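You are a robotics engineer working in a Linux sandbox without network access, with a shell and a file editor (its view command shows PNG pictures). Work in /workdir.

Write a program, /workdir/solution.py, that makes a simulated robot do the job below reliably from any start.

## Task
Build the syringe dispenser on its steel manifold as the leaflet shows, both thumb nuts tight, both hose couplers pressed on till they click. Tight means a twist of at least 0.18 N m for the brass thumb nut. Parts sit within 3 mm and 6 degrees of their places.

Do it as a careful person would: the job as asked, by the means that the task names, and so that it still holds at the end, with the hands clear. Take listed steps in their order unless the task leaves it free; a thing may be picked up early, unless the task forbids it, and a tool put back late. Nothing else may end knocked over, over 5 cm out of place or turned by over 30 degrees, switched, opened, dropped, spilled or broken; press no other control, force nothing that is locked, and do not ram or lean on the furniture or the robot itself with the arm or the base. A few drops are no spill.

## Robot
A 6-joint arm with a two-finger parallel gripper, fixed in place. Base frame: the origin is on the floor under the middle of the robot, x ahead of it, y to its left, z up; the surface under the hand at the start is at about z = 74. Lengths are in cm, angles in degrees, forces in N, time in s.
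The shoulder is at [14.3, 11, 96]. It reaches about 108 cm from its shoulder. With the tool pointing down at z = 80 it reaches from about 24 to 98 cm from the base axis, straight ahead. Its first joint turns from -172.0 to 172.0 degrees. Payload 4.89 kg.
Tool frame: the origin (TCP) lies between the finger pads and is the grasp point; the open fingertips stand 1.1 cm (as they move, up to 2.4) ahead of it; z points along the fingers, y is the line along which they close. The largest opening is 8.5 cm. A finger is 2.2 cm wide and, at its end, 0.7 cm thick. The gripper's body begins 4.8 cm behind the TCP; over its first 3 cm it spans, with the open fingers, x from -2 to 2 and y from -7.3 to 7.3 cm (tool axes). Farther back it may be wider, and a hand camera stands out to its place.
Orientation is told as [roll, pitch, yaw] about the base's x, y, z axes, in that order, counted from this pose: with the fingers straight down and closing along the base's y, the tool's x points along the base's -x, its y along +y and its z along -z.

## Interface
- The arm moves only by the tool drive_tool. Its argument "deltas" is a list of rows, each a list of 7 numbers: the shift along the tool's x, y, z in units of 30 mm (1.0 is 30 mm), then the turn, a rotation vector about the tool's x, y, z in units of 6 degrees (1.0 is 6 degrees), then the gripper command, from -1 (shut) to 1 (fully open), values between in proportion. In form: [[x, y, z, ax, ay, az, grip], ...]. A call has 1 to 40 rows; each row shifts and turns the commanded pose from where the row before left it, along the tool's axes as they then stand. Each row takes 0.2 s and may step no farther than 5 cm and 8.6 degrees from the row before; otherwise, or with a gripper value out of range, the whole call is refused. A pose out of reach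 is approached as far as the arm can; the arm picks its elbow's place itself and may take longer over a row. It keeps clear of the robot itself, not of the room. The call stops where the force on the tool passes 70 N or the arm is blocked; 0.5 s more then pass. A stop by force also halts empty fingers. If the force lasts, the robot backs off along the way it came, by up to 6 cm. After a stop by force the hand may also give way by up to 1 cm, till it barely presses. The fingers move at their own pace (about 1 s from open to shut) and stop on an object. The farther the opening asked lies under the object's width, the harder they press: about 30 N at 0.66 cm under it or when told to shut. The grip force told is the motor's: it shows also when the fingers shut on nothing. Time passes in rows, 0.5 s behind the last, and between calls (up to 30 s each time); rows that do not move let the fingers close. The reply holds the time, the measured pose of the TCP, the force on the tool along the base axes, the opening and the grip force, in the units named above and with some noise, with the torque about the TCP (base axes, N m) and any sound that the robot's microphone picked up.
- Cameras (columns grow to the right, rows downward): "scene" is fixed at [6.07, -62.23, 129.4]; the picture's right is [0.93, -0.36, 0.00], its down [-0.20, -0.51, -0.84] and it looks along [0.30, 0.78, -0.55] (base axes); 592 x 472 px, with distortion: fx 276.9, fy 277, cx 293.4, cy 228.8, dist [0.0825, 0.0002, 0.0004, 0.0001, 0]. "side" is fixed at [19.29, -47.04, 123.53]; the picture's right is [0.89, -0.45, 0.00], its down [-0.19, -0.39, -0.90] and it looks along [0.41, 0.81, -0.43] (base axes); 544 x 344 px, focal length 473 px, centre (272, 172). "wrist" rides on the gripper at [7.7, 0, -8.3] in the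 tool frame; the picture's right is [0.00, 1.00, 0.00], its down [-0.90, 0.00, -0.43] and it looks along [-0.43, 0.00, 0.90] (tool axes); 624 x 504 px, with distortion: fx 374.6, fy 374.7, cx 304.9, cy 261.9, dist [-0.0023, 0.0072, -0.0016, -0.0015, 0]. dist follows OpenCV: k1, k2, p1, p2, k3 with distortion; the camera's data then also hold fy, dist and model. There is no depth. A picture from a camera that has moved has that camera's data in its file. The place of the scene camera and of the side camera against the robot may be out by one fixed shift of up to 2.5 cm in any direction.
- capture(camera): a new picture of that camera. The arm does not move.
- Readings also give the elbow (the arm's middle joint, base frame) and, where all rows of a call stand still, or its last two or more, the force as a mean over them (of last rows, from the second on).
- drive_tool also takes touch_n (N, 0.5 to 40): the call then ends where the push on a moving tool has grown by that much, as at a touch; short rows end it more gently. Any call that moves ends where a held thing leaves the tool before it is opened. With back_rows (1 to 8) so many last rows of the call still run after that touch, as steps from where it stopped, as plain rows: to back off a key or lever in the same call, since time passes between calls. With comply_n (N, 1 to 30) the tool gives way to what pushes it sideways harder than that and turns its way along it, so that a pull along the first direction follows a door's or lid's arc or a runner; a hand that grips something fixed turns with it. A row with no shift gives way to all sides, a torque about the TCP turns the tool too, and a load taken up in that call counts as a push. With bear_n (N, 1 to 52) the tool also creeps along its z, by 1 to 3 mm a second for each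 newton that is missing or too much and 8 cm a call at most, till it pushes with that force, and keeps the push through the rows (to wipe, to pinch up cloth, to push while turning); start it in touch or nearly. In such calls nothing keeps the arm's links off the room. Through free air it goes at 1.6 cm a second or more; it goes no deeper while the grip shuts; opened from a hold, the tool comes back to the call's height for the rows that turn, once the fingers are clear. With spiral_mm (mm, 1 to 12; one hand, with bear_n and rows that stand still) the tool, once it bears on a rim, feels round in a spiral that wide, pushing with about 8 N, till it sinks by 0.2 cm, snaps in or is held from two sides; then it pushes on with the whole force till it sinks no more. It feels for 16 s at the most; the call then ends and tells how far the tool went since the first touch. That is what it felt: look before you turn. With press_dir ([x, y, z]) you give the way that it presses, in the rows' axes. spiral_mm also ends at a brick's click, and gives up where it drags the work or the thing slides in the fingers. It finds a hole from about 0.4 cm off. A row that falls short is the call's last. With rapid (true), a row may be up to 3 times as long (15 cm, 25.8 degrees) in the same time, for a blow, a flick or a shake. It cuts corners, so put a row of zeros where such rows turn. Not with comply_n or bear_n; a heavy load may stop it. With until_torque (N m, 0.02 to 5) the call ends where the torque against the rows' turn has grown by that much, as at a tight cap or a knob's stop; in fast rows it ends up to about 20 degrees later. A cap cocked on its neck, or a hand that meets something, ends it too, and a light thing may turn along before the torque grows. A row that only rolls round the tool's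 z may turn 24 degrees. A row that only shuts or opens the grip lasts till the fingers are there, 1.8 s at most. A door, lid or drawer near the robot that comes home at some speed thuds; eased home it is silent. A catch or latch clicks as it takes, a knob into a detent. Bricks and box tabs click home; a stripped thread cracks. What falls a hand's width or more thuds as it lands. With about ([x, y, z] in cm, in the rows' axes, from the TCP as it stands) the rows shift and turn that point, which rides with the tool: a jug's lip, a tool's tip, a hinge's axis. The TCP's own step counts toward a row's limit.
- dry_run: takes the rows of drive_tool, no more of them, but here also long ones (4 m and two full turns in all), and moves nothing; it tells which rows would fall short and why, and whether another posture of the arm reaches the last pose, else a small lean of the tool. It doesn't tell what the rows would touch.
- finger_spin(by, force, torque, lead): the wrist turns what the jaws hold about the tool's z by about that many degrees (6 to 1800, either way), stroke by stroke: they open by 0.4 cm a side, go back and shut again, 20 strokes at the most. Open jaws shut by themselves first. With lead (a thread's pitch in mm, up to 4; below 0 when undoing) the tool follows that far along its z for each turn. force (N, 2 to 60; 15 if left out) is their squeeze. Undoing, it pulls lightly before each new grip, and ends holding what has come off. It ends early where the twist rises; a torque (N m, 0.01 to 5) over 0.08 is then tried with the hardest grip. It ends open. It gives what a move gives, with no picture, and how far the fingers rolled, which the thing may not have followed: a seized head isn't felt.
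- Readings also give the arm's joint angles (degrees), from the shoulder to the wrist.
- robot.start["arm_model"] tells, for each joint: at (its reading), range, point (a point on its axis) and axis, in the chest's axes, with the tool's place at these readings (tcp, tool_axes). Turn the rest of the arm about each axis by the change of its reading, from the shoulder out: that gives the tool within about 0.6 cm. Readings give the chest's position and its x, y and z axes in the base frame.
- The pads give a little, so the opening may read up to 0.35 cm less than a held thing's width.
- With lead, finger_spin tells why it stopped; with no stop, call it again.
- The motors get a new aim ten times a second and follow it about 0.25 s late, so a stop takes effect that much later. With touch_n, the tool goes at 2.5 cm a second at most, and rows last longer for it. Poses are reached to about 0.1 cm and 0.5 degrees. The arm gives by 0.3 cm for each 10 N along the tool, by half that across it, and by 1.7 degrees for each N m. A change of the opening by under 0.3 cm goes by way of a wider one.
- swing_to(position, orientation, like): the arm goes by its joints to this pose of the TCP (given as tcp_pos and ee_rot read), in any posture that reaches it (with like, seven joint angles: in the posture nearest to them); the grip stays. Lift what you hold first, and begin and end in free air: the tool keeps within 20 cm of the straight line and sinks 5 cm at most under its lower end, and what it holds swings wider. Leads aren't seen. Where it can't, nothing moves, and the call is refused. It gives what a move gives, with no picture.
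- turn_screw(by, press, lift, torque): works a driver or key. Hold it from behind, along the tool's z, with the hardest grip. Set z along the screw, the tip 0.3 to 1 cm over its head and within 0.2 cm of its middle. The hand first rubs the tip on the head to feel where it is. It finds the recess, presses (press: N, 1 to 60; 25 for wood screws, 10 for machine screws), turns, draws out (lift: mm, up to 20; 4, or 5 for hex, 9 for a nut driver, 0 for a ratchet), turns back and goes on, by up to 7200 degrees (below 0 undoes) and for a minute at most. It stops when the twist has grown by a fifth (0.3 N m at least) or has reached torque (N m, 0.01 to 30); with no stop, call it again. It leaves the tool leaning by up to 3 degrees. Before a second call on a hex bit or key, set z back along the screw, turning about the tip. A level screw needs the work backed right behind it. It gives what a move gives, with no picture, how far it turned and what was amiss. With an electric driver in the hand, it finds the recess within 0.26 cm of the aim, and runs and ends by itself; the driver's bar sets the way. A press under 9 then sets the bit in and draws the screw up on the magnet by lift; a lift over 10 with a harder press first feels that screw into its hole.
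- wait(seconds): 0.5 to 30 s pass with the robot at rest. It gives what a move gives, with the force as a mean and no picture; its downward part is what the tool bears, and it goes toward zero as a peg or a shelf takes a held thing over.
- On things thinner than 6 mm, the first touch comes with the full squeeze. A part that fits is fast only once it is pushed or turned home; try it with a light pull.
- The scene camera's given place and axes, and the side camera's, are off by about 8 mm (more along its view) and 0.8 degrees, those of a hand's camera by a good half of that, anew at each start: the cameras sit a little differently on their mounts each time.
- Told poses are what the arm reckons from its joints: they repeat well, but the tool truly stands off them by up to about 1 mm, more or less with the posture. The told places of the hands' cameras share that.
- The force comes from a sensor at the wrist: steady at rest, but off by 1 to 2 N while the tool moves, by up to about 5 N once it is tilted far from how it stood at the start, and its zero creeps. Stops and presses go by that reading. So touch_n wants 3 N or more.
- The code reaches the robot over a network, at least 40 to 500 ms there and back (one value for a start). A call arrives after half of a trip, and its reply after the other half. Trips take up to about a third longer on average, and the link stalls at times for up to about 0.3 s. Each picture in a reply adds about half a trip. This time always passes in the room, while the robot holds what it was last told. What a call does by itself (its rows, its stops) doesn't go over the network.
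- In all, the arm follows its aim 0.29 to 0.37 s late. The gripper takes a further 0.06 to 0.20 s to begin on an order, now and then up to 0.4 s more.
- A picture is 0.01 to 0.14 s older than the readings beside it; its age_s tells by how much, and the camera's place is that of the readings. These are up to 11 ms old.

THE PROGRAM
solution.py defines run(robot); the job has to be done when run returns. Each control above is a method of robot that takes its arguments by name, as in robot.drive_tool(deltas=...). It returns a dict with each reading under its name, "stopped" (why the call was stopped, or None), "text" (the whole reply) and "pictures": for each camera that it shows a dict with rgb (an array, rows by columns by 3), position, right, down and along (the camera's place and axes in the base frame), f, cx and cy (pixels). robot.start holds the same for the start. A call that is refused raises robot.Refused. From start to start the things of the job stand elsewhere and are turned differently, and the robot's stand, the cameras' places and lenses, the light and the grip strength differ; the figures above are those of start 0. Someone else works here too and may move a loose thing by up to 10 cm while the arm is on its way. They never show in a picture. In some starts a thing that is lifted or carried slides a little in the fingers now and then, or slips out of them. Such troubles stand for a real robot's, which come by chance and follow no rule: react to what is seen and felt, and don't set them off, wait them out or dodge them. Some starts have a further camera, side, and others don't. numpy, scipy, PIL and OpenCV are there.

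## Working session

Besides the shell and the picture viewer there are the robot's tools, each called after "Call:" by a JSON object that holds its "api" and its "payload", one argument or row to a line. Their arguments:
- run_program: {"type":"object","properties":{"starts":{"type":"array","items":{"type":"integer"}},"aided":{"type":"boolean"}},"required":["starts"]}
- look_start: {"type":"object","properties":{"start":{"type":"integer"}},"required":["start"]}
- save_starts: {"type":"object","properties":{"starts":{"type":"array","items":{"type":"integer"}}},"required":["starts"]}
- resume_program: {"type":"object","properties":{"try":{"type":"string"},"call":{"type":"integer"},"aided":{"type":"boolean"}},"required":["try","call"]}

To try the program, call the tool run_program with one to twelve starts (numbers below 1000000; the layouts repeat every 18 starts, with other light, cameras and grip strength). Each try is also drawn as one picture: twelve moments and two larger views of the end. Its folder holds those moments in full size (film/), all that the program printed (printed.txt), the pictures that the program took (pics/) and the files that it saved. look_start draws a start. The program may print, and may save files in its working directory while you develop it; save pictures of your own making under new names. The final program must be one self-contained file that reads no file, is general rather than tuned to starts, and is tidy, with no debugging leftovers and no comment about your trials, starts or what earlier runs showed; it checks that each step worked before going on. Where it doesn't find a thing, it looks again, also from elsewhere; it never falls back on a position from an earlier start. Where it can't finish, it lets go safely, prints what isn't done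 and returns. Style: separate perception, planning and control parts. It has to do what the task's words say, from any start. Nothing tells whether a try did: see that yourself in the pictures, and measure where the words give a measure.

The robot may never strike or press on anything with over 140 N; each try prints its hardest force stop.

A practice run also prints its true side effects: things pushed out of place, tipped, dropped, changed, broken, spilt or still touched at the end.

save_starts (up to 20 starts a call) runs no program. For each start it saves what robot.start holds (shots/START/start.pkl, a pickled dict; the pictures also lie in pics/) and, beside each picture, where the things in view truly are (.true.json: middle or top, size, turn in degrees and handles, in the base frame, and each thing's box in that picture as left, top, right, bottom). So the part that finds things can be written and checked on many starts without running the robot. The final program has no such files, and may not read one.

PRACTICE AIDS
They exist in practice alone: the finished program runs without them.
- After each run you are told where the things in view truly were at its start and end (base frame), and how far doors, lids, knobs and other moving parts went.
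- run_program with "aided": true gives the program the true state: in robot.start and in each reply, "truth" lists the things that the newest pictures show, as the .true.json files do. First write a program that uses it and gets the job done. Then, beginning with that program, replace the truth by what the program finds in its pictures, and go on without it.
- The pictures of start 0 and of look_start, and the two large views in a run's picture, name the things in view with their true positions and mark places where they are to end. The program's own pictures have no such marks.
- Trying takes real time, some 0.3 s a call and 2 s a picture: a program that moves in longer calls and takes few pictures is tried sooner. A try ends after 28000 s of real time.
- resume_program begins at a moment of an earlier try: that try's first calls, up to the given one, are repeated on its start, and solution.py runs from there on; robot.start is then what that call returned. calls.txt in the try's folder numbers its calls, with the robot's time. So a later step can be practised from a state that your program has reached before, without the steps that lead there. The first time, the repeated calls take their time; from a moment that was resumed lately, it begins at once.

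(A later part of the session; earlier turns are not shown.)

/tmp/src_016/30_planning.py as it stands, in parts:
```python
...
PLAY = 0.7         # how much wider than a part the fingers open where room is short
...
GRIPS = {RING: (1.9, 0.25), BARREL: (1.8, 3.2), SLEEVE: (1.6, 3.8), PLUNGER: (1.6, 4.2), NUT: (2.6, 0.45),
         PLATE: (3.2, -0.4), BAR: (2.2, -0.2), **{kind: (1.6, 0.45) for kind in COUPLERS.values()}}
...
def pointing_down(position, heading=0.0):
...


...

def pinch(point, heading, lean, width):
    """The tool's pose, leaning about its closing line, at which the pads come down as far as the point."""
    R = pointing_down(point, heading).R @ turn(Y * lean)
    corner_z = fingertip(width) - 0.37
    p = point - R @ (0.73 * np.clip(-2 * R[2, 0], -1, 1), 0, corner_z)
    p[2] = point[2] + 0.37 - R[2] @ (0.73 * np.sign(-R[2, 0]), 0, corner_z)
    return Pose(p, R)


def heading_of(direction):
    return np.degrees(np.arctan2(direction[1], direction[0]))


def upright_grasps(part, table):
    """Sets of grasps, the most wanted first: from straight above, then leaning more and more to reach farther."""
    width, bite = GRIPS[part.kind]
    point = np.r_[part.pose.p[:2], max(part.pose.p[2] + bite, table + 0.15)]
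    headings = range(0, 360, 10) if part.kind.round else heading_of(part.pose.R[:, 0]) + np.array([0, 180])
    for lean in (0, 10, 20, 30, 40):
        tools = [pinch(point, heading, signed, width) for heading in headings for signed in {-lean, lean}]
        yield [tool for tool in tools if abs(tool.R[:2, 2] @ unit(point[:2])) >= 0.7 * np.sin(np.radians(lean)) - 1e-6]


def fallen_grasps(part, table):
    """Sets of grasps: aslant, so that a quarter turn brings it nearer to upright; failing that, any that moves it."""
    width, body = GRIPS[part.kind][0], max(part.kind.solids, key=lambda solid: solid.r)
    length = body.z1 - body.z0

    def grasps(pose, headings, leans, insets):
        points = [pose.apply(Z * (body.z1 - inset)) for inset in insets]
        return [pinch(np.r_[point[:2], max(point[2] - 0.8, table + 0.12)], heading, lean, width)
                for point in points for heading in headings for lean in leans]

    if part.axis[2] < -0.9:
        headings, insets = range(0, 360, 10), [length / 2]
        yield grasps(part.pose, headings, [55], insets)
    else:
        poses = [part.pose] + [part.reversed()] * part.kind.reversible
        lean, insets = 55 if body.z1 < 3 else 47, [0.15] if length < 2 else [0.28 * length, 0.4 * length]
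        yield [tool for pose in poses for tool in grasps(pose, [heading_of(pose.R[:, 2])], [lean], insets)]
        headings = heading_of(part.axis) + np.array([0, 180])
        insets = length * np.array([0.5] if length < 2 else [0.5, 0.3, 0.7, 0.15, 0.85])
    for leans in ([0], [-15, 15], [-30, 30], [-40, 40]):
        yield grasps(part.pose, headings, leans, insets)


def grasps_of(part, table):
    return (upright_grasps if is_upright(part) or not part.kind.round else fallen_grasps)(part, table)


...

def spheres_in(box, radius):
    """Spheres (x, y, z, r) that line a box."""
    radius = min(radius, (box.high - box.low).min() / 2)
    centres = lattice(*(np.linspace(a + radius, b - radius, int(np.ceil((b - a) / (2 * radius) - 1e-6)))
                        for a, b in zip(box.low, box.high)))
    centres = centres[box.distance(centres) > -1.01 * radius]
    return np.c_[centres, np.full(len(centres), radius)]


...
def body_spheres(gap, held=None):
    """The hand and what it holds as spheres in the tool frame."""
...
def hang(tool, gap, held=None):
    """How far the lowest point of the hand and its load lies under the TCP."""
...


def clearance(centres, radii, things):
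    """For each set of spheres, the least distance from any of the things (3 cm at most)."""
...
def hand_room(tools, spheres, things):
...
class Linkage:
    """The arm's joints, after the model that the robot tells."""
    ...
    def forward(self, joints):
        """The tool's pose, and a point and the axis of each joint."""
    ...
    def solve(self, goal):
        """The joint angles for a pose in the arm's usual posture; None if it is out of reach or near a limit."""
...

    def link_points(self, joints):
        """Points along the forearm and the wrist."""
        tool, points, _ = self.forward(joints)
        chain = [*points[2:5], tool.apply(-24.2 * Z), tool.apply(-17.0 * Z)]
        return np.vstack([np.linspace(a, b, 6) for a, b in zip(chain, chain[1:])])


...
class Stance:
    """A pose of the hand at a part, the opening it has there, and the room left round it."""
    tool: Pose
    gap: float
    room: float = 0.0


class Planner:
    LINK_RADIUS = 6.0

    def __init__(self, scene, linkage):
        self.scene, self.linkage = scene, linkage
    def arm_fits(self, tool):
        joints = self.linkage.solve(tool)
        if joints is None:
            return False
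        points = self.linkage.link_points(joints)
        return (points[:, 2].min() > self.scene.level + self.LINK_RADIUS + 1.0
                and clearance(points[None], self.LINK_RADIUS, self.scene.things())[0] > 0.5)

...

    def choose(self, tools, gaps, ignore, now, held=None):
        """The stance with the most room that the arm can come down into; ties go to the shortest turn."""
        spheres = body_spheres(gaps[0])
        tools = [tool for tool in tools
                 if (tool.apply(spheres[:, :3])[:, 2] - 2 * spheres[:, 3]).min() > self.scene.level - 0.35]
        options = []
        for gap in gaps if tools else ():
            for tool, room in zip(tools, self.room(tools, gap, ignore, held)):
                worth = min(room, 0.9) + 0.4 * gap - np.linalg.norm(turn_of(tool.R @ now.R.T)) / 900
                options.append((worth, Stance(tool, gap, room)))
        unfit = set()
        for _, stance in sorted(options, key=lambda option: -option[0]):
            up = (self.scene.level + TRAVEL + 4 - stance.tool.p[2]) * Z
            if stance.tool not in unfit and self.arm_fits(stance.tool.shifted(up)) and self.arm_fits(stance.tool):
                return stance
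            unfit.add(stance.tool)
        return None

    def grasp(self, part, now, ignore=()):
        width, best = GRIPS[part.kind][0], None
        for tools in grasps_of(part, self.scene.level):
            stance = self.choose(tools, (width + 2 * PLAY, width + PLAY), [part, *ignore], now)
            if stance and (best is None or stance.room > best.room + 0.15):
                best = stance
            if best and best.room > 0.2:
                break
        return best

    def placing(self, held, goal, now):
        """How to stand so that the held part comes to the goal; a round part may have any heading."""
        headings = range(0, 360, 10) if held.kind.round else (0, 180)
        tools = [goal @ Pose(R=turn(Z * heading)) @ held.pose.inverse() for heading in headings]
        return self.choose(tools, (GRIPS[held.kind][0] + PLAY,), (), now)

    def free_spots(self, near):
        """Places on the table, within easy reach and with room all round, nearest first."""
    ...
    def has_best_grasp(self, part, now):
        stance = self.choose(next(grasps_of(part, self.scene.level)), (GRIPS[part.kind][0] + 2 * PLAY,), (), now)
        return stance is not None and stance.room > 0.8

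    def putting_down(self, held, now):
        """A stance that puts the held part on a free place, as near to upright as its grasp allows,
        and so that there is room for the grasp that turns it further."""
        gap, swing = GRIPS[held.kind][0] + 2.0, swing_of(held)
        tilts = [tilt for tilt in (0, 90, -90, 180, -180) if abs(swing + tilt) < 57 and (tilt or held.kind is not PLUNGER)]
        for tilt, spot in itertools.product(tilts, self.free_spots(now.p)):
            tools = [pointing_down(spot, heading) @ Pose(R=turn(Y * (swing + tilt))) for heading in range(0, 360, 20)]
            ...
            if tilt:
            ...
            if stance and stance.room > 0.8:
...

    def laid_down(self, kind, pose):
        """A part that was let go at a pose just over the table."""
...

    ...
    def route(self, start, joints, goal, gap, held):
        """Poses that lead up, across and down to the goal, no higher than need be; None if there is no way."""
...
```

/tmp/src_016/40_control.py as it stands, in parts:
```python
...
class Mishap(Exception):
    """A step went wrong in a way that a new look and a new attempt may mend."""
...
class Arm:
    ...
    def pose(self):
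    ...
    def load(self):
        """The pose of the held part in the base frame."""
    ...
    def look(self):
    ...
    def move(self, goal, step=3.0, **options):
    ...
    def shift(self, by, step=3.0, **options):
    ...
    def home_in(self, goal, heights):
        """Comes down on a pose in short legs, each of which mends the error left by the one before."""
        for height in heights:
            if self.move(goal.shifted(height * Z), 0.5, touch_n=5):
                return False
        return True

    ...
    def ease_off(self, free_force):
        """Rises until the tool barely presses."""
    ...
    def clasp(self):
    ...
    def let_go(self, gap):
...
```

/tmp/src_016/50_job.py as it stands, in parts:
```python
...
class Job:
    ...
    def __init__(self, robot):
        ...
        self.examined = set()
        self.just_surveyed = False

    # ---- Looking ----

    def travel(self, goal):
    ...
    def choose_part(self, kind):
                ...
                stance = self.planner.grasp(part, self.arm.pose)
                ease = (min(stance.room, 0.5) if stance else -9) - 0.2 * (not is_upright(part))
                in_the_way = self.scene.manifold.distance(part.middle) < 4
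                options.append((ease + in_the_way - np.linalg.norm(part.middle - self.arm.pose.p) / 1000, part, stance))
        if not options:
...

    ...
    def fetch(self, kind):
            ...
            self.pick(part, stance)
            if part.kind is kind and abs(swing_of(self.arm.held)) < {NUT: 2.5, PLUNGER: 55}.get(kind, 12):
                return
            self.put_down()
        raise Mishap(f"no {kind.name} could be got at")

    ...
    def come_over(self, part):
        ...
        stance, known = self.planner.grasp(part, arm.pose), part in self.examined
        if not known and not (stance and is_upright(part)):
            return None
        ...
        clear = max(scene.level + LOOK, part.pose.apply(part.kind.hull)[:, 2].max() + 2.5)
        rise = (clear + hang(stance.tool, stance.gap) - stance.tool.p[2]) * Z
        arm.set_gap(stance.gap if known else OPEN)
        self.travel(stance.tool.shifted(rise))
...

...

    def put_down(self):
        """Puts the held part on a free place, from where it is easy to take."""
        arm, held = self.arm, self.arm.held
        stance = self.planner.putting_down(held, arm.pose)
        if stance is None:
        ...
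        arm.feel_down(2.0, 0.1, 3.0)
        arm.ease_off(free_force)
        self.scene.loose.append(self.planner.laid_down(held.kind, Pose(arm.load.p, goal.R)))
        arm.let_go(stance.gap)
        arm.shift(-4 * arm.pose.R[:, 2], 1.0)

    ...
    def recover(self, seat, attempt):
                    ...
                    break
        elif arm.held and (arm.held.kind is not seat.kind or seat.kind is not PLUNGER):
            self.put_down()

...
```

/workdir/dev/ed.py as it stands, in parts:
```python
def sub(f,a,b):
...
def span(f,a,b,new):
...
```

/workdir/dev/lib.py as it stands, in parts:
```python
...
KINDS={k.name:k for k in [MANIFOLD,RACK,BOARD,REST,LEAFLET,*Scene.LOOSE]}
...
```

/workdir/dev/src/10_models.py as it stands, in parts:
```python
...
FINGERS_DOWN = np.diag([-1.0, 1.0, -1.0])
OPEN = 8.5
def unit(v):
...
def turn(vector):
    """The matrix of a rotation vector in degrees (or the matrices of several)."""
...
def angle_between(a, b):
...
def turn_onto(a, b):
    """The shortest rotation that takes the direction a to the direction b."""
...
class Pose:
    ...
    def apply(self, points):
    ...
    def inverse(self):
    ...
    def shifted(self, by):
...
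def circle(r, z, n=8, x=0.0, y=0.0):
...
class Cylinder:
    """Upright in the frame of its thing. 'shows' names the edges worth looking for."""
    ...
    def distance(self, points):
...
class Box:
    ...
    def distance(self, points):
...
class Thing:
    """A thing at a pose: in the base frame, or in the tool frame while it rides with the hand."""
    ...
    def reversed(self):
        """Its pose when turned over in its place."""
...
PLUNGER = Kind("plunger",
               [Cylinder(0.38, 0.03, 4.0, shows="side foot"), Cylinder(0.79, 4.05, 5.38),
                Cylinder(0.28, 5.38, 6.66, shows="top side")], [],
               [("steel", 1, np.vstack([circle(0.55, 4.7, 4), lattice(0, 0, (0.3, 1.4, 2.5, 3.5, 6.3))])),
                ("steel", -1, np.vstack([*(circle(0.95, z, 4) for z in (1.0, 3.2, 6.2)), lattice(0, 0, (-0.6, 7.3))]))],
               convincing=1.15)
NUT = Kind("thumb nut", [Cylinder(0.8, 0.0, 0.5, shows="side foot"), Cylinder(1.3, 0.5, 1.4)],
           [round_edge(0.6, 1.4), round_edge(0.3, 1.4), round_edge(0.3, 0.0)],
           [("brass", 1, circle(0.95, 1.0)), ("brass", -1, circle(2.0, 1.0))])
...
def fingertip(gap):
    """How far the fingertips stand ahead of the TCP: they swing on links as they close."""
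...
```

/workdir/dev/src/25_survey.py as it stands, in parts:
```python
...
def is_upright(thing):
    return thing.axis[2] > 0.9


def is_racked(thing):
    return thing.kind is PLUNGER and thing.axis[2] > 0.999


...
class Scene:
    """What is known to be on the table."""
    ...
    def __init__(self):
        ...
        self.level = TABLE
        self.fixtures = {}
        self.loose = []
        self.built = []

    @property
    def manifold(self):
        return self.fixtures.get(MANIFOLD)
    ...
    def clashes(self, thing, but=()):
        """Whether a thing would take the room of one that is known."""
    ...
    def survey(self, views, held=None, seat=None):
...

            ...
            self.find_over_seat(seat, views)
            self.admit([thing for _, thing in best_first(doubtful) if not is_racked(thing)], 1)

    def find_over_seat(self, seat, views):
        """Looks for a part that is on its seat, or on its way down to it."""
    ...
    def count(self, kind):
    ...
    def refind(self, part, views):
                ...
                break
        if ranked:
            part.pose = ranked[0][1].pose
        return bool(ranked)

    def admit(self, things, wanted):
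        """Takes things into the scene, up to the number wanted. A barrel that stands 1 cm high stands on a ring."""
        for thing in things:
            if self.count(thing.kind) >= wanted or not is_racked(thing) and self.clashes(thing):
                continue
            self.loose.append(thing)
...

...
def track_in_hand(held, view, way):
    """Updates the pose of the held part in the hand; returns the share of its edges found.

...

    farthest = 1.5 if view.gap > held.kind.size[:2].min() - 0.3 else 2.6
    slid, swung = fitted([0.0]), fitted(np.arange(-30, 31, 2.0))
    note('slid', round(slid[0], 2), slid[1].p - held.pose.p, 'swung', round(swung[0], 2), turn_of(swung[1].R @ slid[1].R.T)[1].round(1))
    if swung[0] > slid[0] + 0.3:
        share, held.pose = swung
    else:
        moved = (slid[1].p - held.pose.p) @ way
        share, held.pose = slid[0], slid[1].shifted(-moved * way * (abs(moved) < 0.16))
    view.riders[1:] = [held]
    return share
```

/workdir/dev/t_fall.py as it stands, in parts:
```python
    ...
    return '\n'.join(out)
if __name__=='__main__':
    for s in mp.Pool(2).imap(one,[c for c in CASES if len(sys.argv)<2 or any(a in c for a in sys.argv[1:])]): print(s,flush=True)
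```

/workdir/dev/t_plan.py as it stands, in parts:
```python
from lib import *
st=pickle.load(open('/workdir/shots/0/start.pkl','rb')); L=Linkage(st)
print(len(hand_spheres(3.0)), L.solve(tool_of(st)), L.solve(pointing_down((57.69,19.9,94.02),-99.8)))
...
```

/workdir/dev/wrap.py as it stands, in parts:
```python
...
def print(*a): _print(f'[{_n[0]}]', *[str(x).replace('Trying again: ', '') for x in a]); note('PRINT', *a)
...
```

```bash
cd /workdir/dev && python3 - <<'E'
from ed import *
sub('25_survey.py','    return thing.axis[2] > 0.9\n','    return thing.axis[2] > 0.995\n')
sub('25_survey.py','return thing.kind is PLUNGER and thing.axis[2] > 0.999','return thing.kind is PLUNGER and thing.axis[2] > 0.99999')
sub('25_survey.py','''        self.built = []

    @property''','''        self.built = []
        self.refuted = []      # what close views have not borne out since the last survey

    @property''')
sub('25_survey.py','''if not is_racked(thing)], 1)
''','''if not is_racked(thing)], 1)
        self.refuted = []
''')
sub('25_survey.py','''        if ranked:
            part.pose = ranked[0][1].pose
''','''        if ranked:
            part.pose = ranked[0][1].pose
        else:
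            self.refuted.append(part)
''')
sub('25_survey.py','''            if self.count(thing.kind) >= wanted or not is_racked(thing) and self.clashes(thing):
''','''            refuted = any(old.kind is thing.kind and np.linalg.norm(old.middle - thing.middle) < 1.0 for old in self.refuted)
            if refuted or self.count(thing.kind) >= wanted or not is_racked(thing) and self.clashes(thing):
''')
sub('25_survey.py','''    farthest = 1.5 if''','''    way = unit(way * (1, 0, 1))
    farthest = 1.5 if''')
sub('25_survey.py','''    if swung[0] > slid[0] + 0.3:
        share, held.pose = swung
    else:
        moved = (slid[1].p - held.pose.p) @ way
        share, held.pose = slid[0], slid[1].shifted(-moved * way * (abs(moved) < 0.16))
    view.riders[1:] = [held]
    return share''','''    moved = (slid[1].p - held.pose.p) @ way
    held.pose = swung[1] if swung[0] > slid[0] + 0.3 else slid[1].shifted(-moved * way * (abs(moved) < 0.16))
    view.riders[1:] = [held]
    return max(slid[0], swung[0])''')

span('30_planning.py','def pinch(','def spheres_in(','''def heading_of(direction):
    return np.degrees(np.arctan2(direction[1], direction[0]))


def way_up(line):
    """The steepest direction across the closing line. The fingers come down along it."""
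    return unit(Z - line[2] * line)


def pinch(point, line, lean, width):
    """The tool's pose, closing along a line and leaning about it, at which the pads come down as far as the point."""
    R, up = FINGERS_DOWN @ turn(Y * lean), way_up(line)
    corner_z = fingertip(width) - 0.37
    p = -R @ (0.73 * np.clip(-2 * R[2, 0], -1, 1), 0, corner_z)
    p[2] = 0.37 - R[2] @ (0.73 * np.sign(-R[2, 0]), 0, corner_z)
    return Pose(point, np.c_[np.cross(line, up), line, up]) @ Pose(p, R)


def body_of(kind):
    """The widest piece of a round part."""
    return max(kind.solids, key=lambda solid: solid.r)


def upright_grasps(part, table):
    """Sets of grasps, the most wanted first: from straight above, then leaning more and more to reach farther."""
    width, bite = GRIPS[part.kind]
    point = part.pose.apply(bite * Z)
    point[2] = max(point[2], table + 0.15)
    lines = circle(1, 0, 36) if part.kind.round else unit(np.outer((1, -1), part.pose.R[:, 1]) * (1, 1, 0))
    for lean in (0, 10, 20, 30, 40):
        tools = [pinch(point, line, signed, width) for line in lines for signed in {-lean, lean}]
        yield [tool for tool in tools if abs(tool.R[:2, 2] @ unit(point[:2])) >= 0.7 * np.sin(np.radians(lean)) - 1e-6]


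def righting_grasps(part, table):
    """Grasps of a fallen round part, aslant, so that a quarter turn brings it nearer to upright."""
    width, body = GRIPS[part.kind][0], body_of(part.kind)
    length = body.z1 - body.z0

    def grasps(pose, lines, lean, insets):
        points = [pose.apply(Z * (body.z1 - inset)) for inset in insets]
        return [pinch(np.r_[point[:2], max(point[2] - 0.8, table + 0.12)], line, lean, width) for point in points for line in lines]

    if part.axis[2] < -0.995:
        return grasps(part.pose, circle(1, 0, 36), 55, [length / 2])
    poses = [part.pose] + [part.reversed()] * part.kind.reversible
    lean, insets = 55 if body.z1 < 3 else 47, [0.15] if length < 2 else [0.28 * length, 0.4 * length]
    return [tool for pose in poses for tool in grasps(pose, [unit(np.cross(Z, pose.R[:, 2]))], lean, insets)]


def proper_grasps(part, table):
    """Sets of the grasps that lead straight on to mounting the part, or to standing it up."""
    if is_upright(part):
        return upright_grasps(part, table)
    return iter([righting_grasps(part, table)] if part.kind.round else [])


def holds_on(kind):
    """All the ways to have a part between the pads, in its frame: a width, the point midway, and closing lines."""
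    if not kind.round:
        points = kind.middle + np.outer(np.linspace(-1, 1, 11), (kind.size[0] / 2 - 1) * X)
        return [(kind.size @ line, point, [line, -line]) for point in points for line in (Y, Z)]
    pieces = [body_of(kind)] + [Cylinder(kind.solids[0].r, 0.0, 2.4)] * (kind is PLUNGER)
    return [(2 * piece.r, z * Z, circle(1, 0, 24)) for piece in pieces
            for z in np.linspace(piece.z0 + 0.3, piece.z1 - 0.3, 2 + int((piece.z1 - piece.z0) / 1.8))
            ] + [(kind.size[2], kind.middle, [Z, -Z])]


def makeshift_grasps(part, table):
    """Widths, each with a set of grasps that will do to get a part out of a tight place; the firmest first."""
    holds = sorted(holds_on(part.kind), key=lambda hold: np.linalg.norm(hold[1] - part.kind.middle))
    manners = ([(0, 0), (0, -0.7), (0, 0.7)], [(-20, 0), (20, 0)], [(-40, 0), (40, 0)])
    for bite, manner, (width, point, lines) in itertools.product((0.5, 0.2), manners, holds):
        tools = []
        for line in np.array(lines) @ part.pose.R.T:
            reach = part.pose.apply(point) - bite * way_up(line)
            if abs(line[2]) < 0.72 and reach[2] - (width / 2 + 1.0) * abs(line[2]) > table + 0.05:
                tools += [pinch(reach + aside * unit(np.cross(line, Z)), line, lean, width) for lean, aside in manner]
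        yield width, tools


def is_crosswise(held):
    """Whether the pads hold a part by its top and its foot."""
    return abs(held.axis[1]) > 0.7


def swing_of(held):
    """The lean of the tool at which the held part is upright; or level, if it is flat or held crosswise."""
    if not held.kind.round:
        return np.degrees(np.arctan(held.pose.R[2, 0] / held.pose.R[0, 0]))
    return 0.0 if is_crosswise(held) else np.degrees(np.arctan2(held.axis[0], -held.axis[2]))


def squared(pose, kind):
    """The pose in the tool frame that a part takes as the flat pads close on it."""
    axis, nearest = pose.R[:, 2], pose.R[:, abs(pose.R[1]).argmax()]
    if kind.round and abs(axis[1]) < 0.7:
        R = turn_onto(axis, axis * (1, 0, 1)) @ pose.R
    else:
        R = turn_onto(nearest, Y * np.sign(nearest[1])) @ pose.R
    middle = pose.apply(kind.middle) * (1, 0, 1)
    return Pose(middle - R @ kind.middle, R)


''')
sub('30_planning.py','''    def link_points(self, joints):
        """Points along the forearm and the wrist."""
        tool, points, _ = self.forward(joints)
        chain = [*points[2:5], tool.apply(-24.2 * Z), tool.apply(-17.0 * Z)]
        return np.vstack([np.linspace(a, b, 6) for a, b in zip(chain, chain[1:])])''','''    def link_spheres(self, joints):
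        """Spheres (x, y, z, r) along the forearm and the wrist, with room to spare."""
        tool, points, _ = self.forward(joints)
        chain = np.c_[[*points[2:5], tool.apply(-24.2 * Z), tool.apply(-17.0 * Z)], (9.0, 9.0, 8.5, 8.0, 6.0)]
        return np.vstack([np.linspace(a, b, 6) for a, b in zip(chain, chain[1:])])''')
sub('30_planning.py','''    room: float = 0.0


class Planner:
    LINK_RADIUS = 6.0

''','''    room: float
    makeshift: bool = False


class Planner:
''')
span('30_planning.py','        points = self.linkage.link_points(joints)','    def choose(','''        spheres = self.linkage.link_spheres(joints)
        return ((spheres[:, 2] - spheres[:, 3]).min() > self.scene.level
                and clearance(spheres[None, :, :3], spheres[:, 3], self.scene.things())[0] > 0)

    def room(self, tools, gap, ignore, held=None):
        """The least clearance on the way down to each of the poses."""
        spheres, things = body_spheres(gap, held), self.scene.things(ignore)
        return np.min([hand_room([tool.shifted(rise * way_up(tool.R[:, 1])) for tool in tools], spheres, things)
                       for rise in (0, 1.5, 4, 7.5)], axis=0)

''')
span('30_planning.py','    def grasp(self, part','    def placing(','''    def grasp(self, part, now, ignore=()):
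        """The first grasp that has room, or else the least cramped."""
        level, best = self.scene.level, None
        sets = itertools.chain(((False, GRIPS[part.kind][0], tools) for tools in proper_grasps(part, level)),
                               ((True, width, tools) for width, tools in makeshift_grasps(part, level)))
        for makeshift, width, tools in sets:
            stance = self.choose(tools, (width + 2 * PLAY, width + PLAY), [part, *ignore], now)
            if stance and (best is None or stance.room > best.room + 0.1):
                best, stance.makeshift = stance, makeshift
            if best and best.room > (0.2 if makeshift else 0.15):
                break
        return best

''')
sub('30_planning.py','next(grasps_of(part, self.scene.level))','next(proper_grasps(part, self.scene.level))')
span('30_planning.py','    def putting_down(','    def laid_down(','''    def putting_down(self, held, width, now):
        """A stance that puts the held part on a free place, as near to upright as its grasp allows, and so that
        there is room for the grasp that turns it further. A flat part on its edge is tipped, to fall over."""
        gap, swing = min(width + 2.0, OPEN), swing_of(held)
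        leans, tipping = [swing], 35 * (is_crosswise(held) and not held.kind.round)
        if held.kind.round and not is_crosswise(held):
            tilts = (90, -90) if held.kind is PLUNGER else (0, 90, -90, 180, -180)
            leans = [swing + tilt for tilt in tilts if abs(swing + tilt) < 57]
        for lean, spot in itertools.product(leans, self.free_spots(now.p)):
            tools = [pointing_down(spot, heading) @ Pose(R=turn(X * tipping) @ turn(Y * lean)) for heading in range(0, 360, 20)]
            tools = [tool.shifted(hang(tool, gap, held) * Z - tool.R @ held.middle * (1, 1, 0)) for tool in tools]
            if held.kind.round and tools[0].R[2] @ held.axis < 0.9:
                tools = [tool for tool in tools if self.has_best_grasp(self.laid_down(held.kind, tool @ held.pose), now)]
            stance = self.choose(tools, (gap,), (), now, held)
            if stance and stance.room > 0.8:
                return stance
        return None

''')
sub('40_control.py','if self.move(goal.shifted(height * Z), 0.5, touch_n=5):\n                return False\n        return True','if self.move(goal.shifted(height * way_up(goal.R[:, 1])), 0.5, touch_n=5):\n                break')
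sub('50_job.py','        self.just_surveyed = False\n\n    # ---- Looking','        self.just_surveyed = False\n        self.held_for_mounting = False\n\n    # ---- Looking')
sub('50_job.py','''                ease = (min(stance.room, 0.5) if stance else -9) - 0.2 * (not is_upright(part))
                in_the_way = self.scene.manifold.distance(part.middle) < 4
''','''                ease = min(stance.room, 0.5) - 0.2 * (stance.makeshift or not is_upright(part)) if stance else -9
                in_the_way = ease > -0.2 and self.scene.manifold.distance(part.middle) < 4
''')
sub('50_job.py','''            if part.kind is kind and abs(swing_of(self.arm.held)) < {NUT: 2.5, PLUNGER: 55}.get(kind, 12):
                return
''','''            self.held_for_mounting = (part.kind is kind and not stance.makeshift
                                      and abs(swing_of(self.arm.held)) < {NUT: 2.5, PLUNGER: 55}.get(kind, 12))
            if self.held_for_mounting:
                return
''')
sub('50_job.py','''        rise = (clear + hang(stance.tool, stance.gap) - stance.tool.p[2]) * Z
''','''        up = way_up(stance.tool.R[:, 1])
        rise = (clear + hang(stance.tool, stance.gap) - stance.tool.p[2]) * up / up[2]
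''')
sub('50_job.py','if not known and not (stance and is_upright(part)):','if not known and (stance is None or stance.makeshift or not is_upright(part)):')
span('50_job.py','        self.just_surveyed = False\n        if not arm.home_in','    def put_down(','''        self.just_surveyed = self.held_for_mounting = False
        arm.home_in(stance.tool, (0.8, 0.0))
        if arm.pose.p[2] > stance.tool.p[2] + 0.3:
            raise Mishap(f"the hand was held up over the {part.kind.name}")
        arm.clasp()
        scene.loose.remove(part)
        if part.kind.reversible and part.axis @ arm.pose.R[:, 2] > 0:
            part.pose = part.reversed()
        if arm.gap > 0.45 if stance.makeshift else abs(arm.gap - GRIPS[part.kind][0]) < 0.45:
            arm.held = Thing(part.kind, squared(arm.pose.inverse() @ part.pose, part.kind), riding=True)
        if arm.held is None or track_in_hand(arm.held, arm.look(), np.cross(Y, arm.up)) < 0.3:
            arm.let_go(stance.gap)
            raise Mishap(f"the fingers did not close on the {part.kind.name}")
        if arm.shift((3.2 if part.kind is PLUNGER else 1.8) * Z, 0.6, touch_n=15):
            arm.let_go(stance.gap)
            raise Mishap(f"the {part.kind.name} is caught on something")

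''')
sub('50_job.py','self.planner.putting_down(held, arm.pose)','self.planner.putting_down(held, arm.gap, arm.pose)')
sub('50_job.py','''        arm.ease_off(free_force)
        self.scene.loose.append(''','''        arm.ease_off(free_force)
        if abs(arm.up[1]) > 0.3:
            arm.shift(0.8 * Z)      # room for the lower finger to open
        self.scene.loose.append(''')
sub('50_job.py','elif arm.held and (arm.held.kind is not seat.kind or seat.kind is not PLUNGER):','elif arm.held and not (self.held_for_mounting and seat.kind is PLUNGER):')
E
cat > t_case.py <<'E'
from lib import *
st=pickle.load(open('/workdir/shots/0/start.pkl','rb')); L=Linkage(st)
def scene_of(f):
    s=pickle.load(open(f,'rb')); T=lambda t:Thing(KINDS[t[0]],Pose(t[1],t[2])); sc=Scene(); sc.level=s['level']; sc.table=s['table']
    sc.fixtures={KINDS[t[0]]:T(t) for t in s['fixtures']}; sc.loose=[T(t) for t in s['loose']]; sc.built=[T(t) for t in s['built']]; return sc,s
if __name__=='__main__':
  for f in sorted(glob.glob('/tmp/case_*.pkl')):
    sc,s=scene_of(f); t=sc.loose[s['part']]; P=Planner(sc,L); now=pointing_down((60,0,100)); t0=time.time()
    g=P.grasp(t,now); o=f[10:-4]+' '
    if g:
        o+=f'room {g.room:.2f} gap {g.gap:.1f} makeshift {g.makeshift} lean {angle_between(g.tool.R[:,2],-Z):.0f} roll {np.degrees(np.arcsin(g.tool.R[2,1])):.0f}'
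        held=Thing(t.kind,squared(g.tool.inverse()@t.pose,t.kind),True); sc.loose.remove(t); d=P.putting_down(held,g.gap-1,g.tool)
        o+=f' held {held.middle} swing {swing_of(held):.0f} -> '+('None' if d is None else f'{d.tool.p} axis {(d.tool@held.pose).R[:,2]} route {bool(P.route(g.tool.shifted(1.8*Z),L.solve(g.tool),d.tool.shifted(4*Z),g.gap-1,held))}')
    print(o,'%.0fs'%(time.time()-t0))
E
python3 t_fall.py 1011 1012 1016 1019 >/dev/null; python3 t_case.py
```

```text
1010_plunger room 0.21 gap 2.2 makeshift True lean 27 roll -27 held [1.38 0.   0.89] swing 33 -> None 1s
1011_bar room 2.62 gap 2.4 makeshift True lean 0 roll -0 held [0.   0.   1.94] swing 0 -> [45.18 18.9  77.07] axis [ 0.81 -0.14  0.57] route True 0s
1012_plate room 0.27 gap 3.9 makeshift True lean 0 roll 0 held [-2.6   0.    2.14] swing 0 -> [58.84 -1.03 76.35] axis [0. 0. 1.] route True 0s
1012_plunger room 0.96 gap 8.0 makeshift True lean 21 roll 5 held [-0.58  0.    1.59] swing 0 -> [57.69  5.16 76.29] axis [-0.34  0.94 -0.  ] route True 2s
1014_plunger room 0.38 gap 2.2 makeshift True lean 0 roll -0 held [0.54 0.   2.09] swing 83 -> [ 73.14 -29.65  76.87] axis [-0.94  0.34 -0.  ] route True 1s
1015_bar room 0.72 gap 3.6 makeshift True lean 4 roll -4 held [-1.77  0.    1.6 ] swing 16 -> [55.25 14.9  76.38] axis [0. 0. 1.] route True 0s
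1015_plate room 0.26 gap 4.6 makeshift True lean 0 roll 0 held [-0.7   0.    1.84] swing -0 -> [72.53  1.26 75.99] axis [0. 0. 1.] route True 0s
1016_plate room 1.20 gap 4.6 makeshift True lean 6 roll 6 held [0.7  0.   1.84] swing -7 -> [ 61.82 -13.89  76.09] axis [-0. -0.  1.] route True 0s
1018_ring room 0.22 gap 3.3 makeshift True lean 0 roll 0 held [-0.7   0.    2.13] swing 0 -> [61.23 16.03 76.54] axis [0. 0. 1.] route True 2s
1019_barrel room 0.78 gap 3.2 makeshift True lean 34 roll 34 held [-0.95  0.    1.67] swing -44 -> [49.32 -1.57 77.65] axis [0. 0. 1.] route True 1s
1025_plunger room 0.62 gap 3.0 makeshift True lean 8 roll -8 held [0.06 0.   2.71] swing 39 -> None 3s
1025_sleeve room 1.24 gap 3.0 makeshift True lean 0 roll -0 held [-3.7   0.    1.93] swing 90 -> [55.49 43.63 76.69] axis [-1. -0. -0.] route True 1s
```

```bash
cd /workdir; wc -l dev/src/*.py; cat dev/src/00_head.py
```

```text
   21 dev/src/00_head.py
  317 dev/src/10_models.py
  273 dev/src/20_perception.py
  425 dev/src/25_survey.py
  386 dev/src/30_planning.py
  130 dev/src/40_control.py
  406 dev/src/50_job.py
 1958 total
"""Builds the syringe dispenser on its manifold, in the order of the leaflet.

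The file has five parts:
  models      shapes of the parts, the fixtures and the hand
  perception  finds those shapes in the pictures of the wrist camera
  planning    chooses grasps, placings and paths that keep clear of the things found
  control     moves the arm, and feels for contacts
  job         the steps of the leaflet, each with its check

Lengths are in cm, angles in degrees, forces in N, torques in N m.
"""
import contextlib
import functools
import itertools
import re
from dataclasses import dataclass, field

import cv2
import numpy as np
from scipy.linalg import block_diag
from scipy.spatial.transform import Rotation
```

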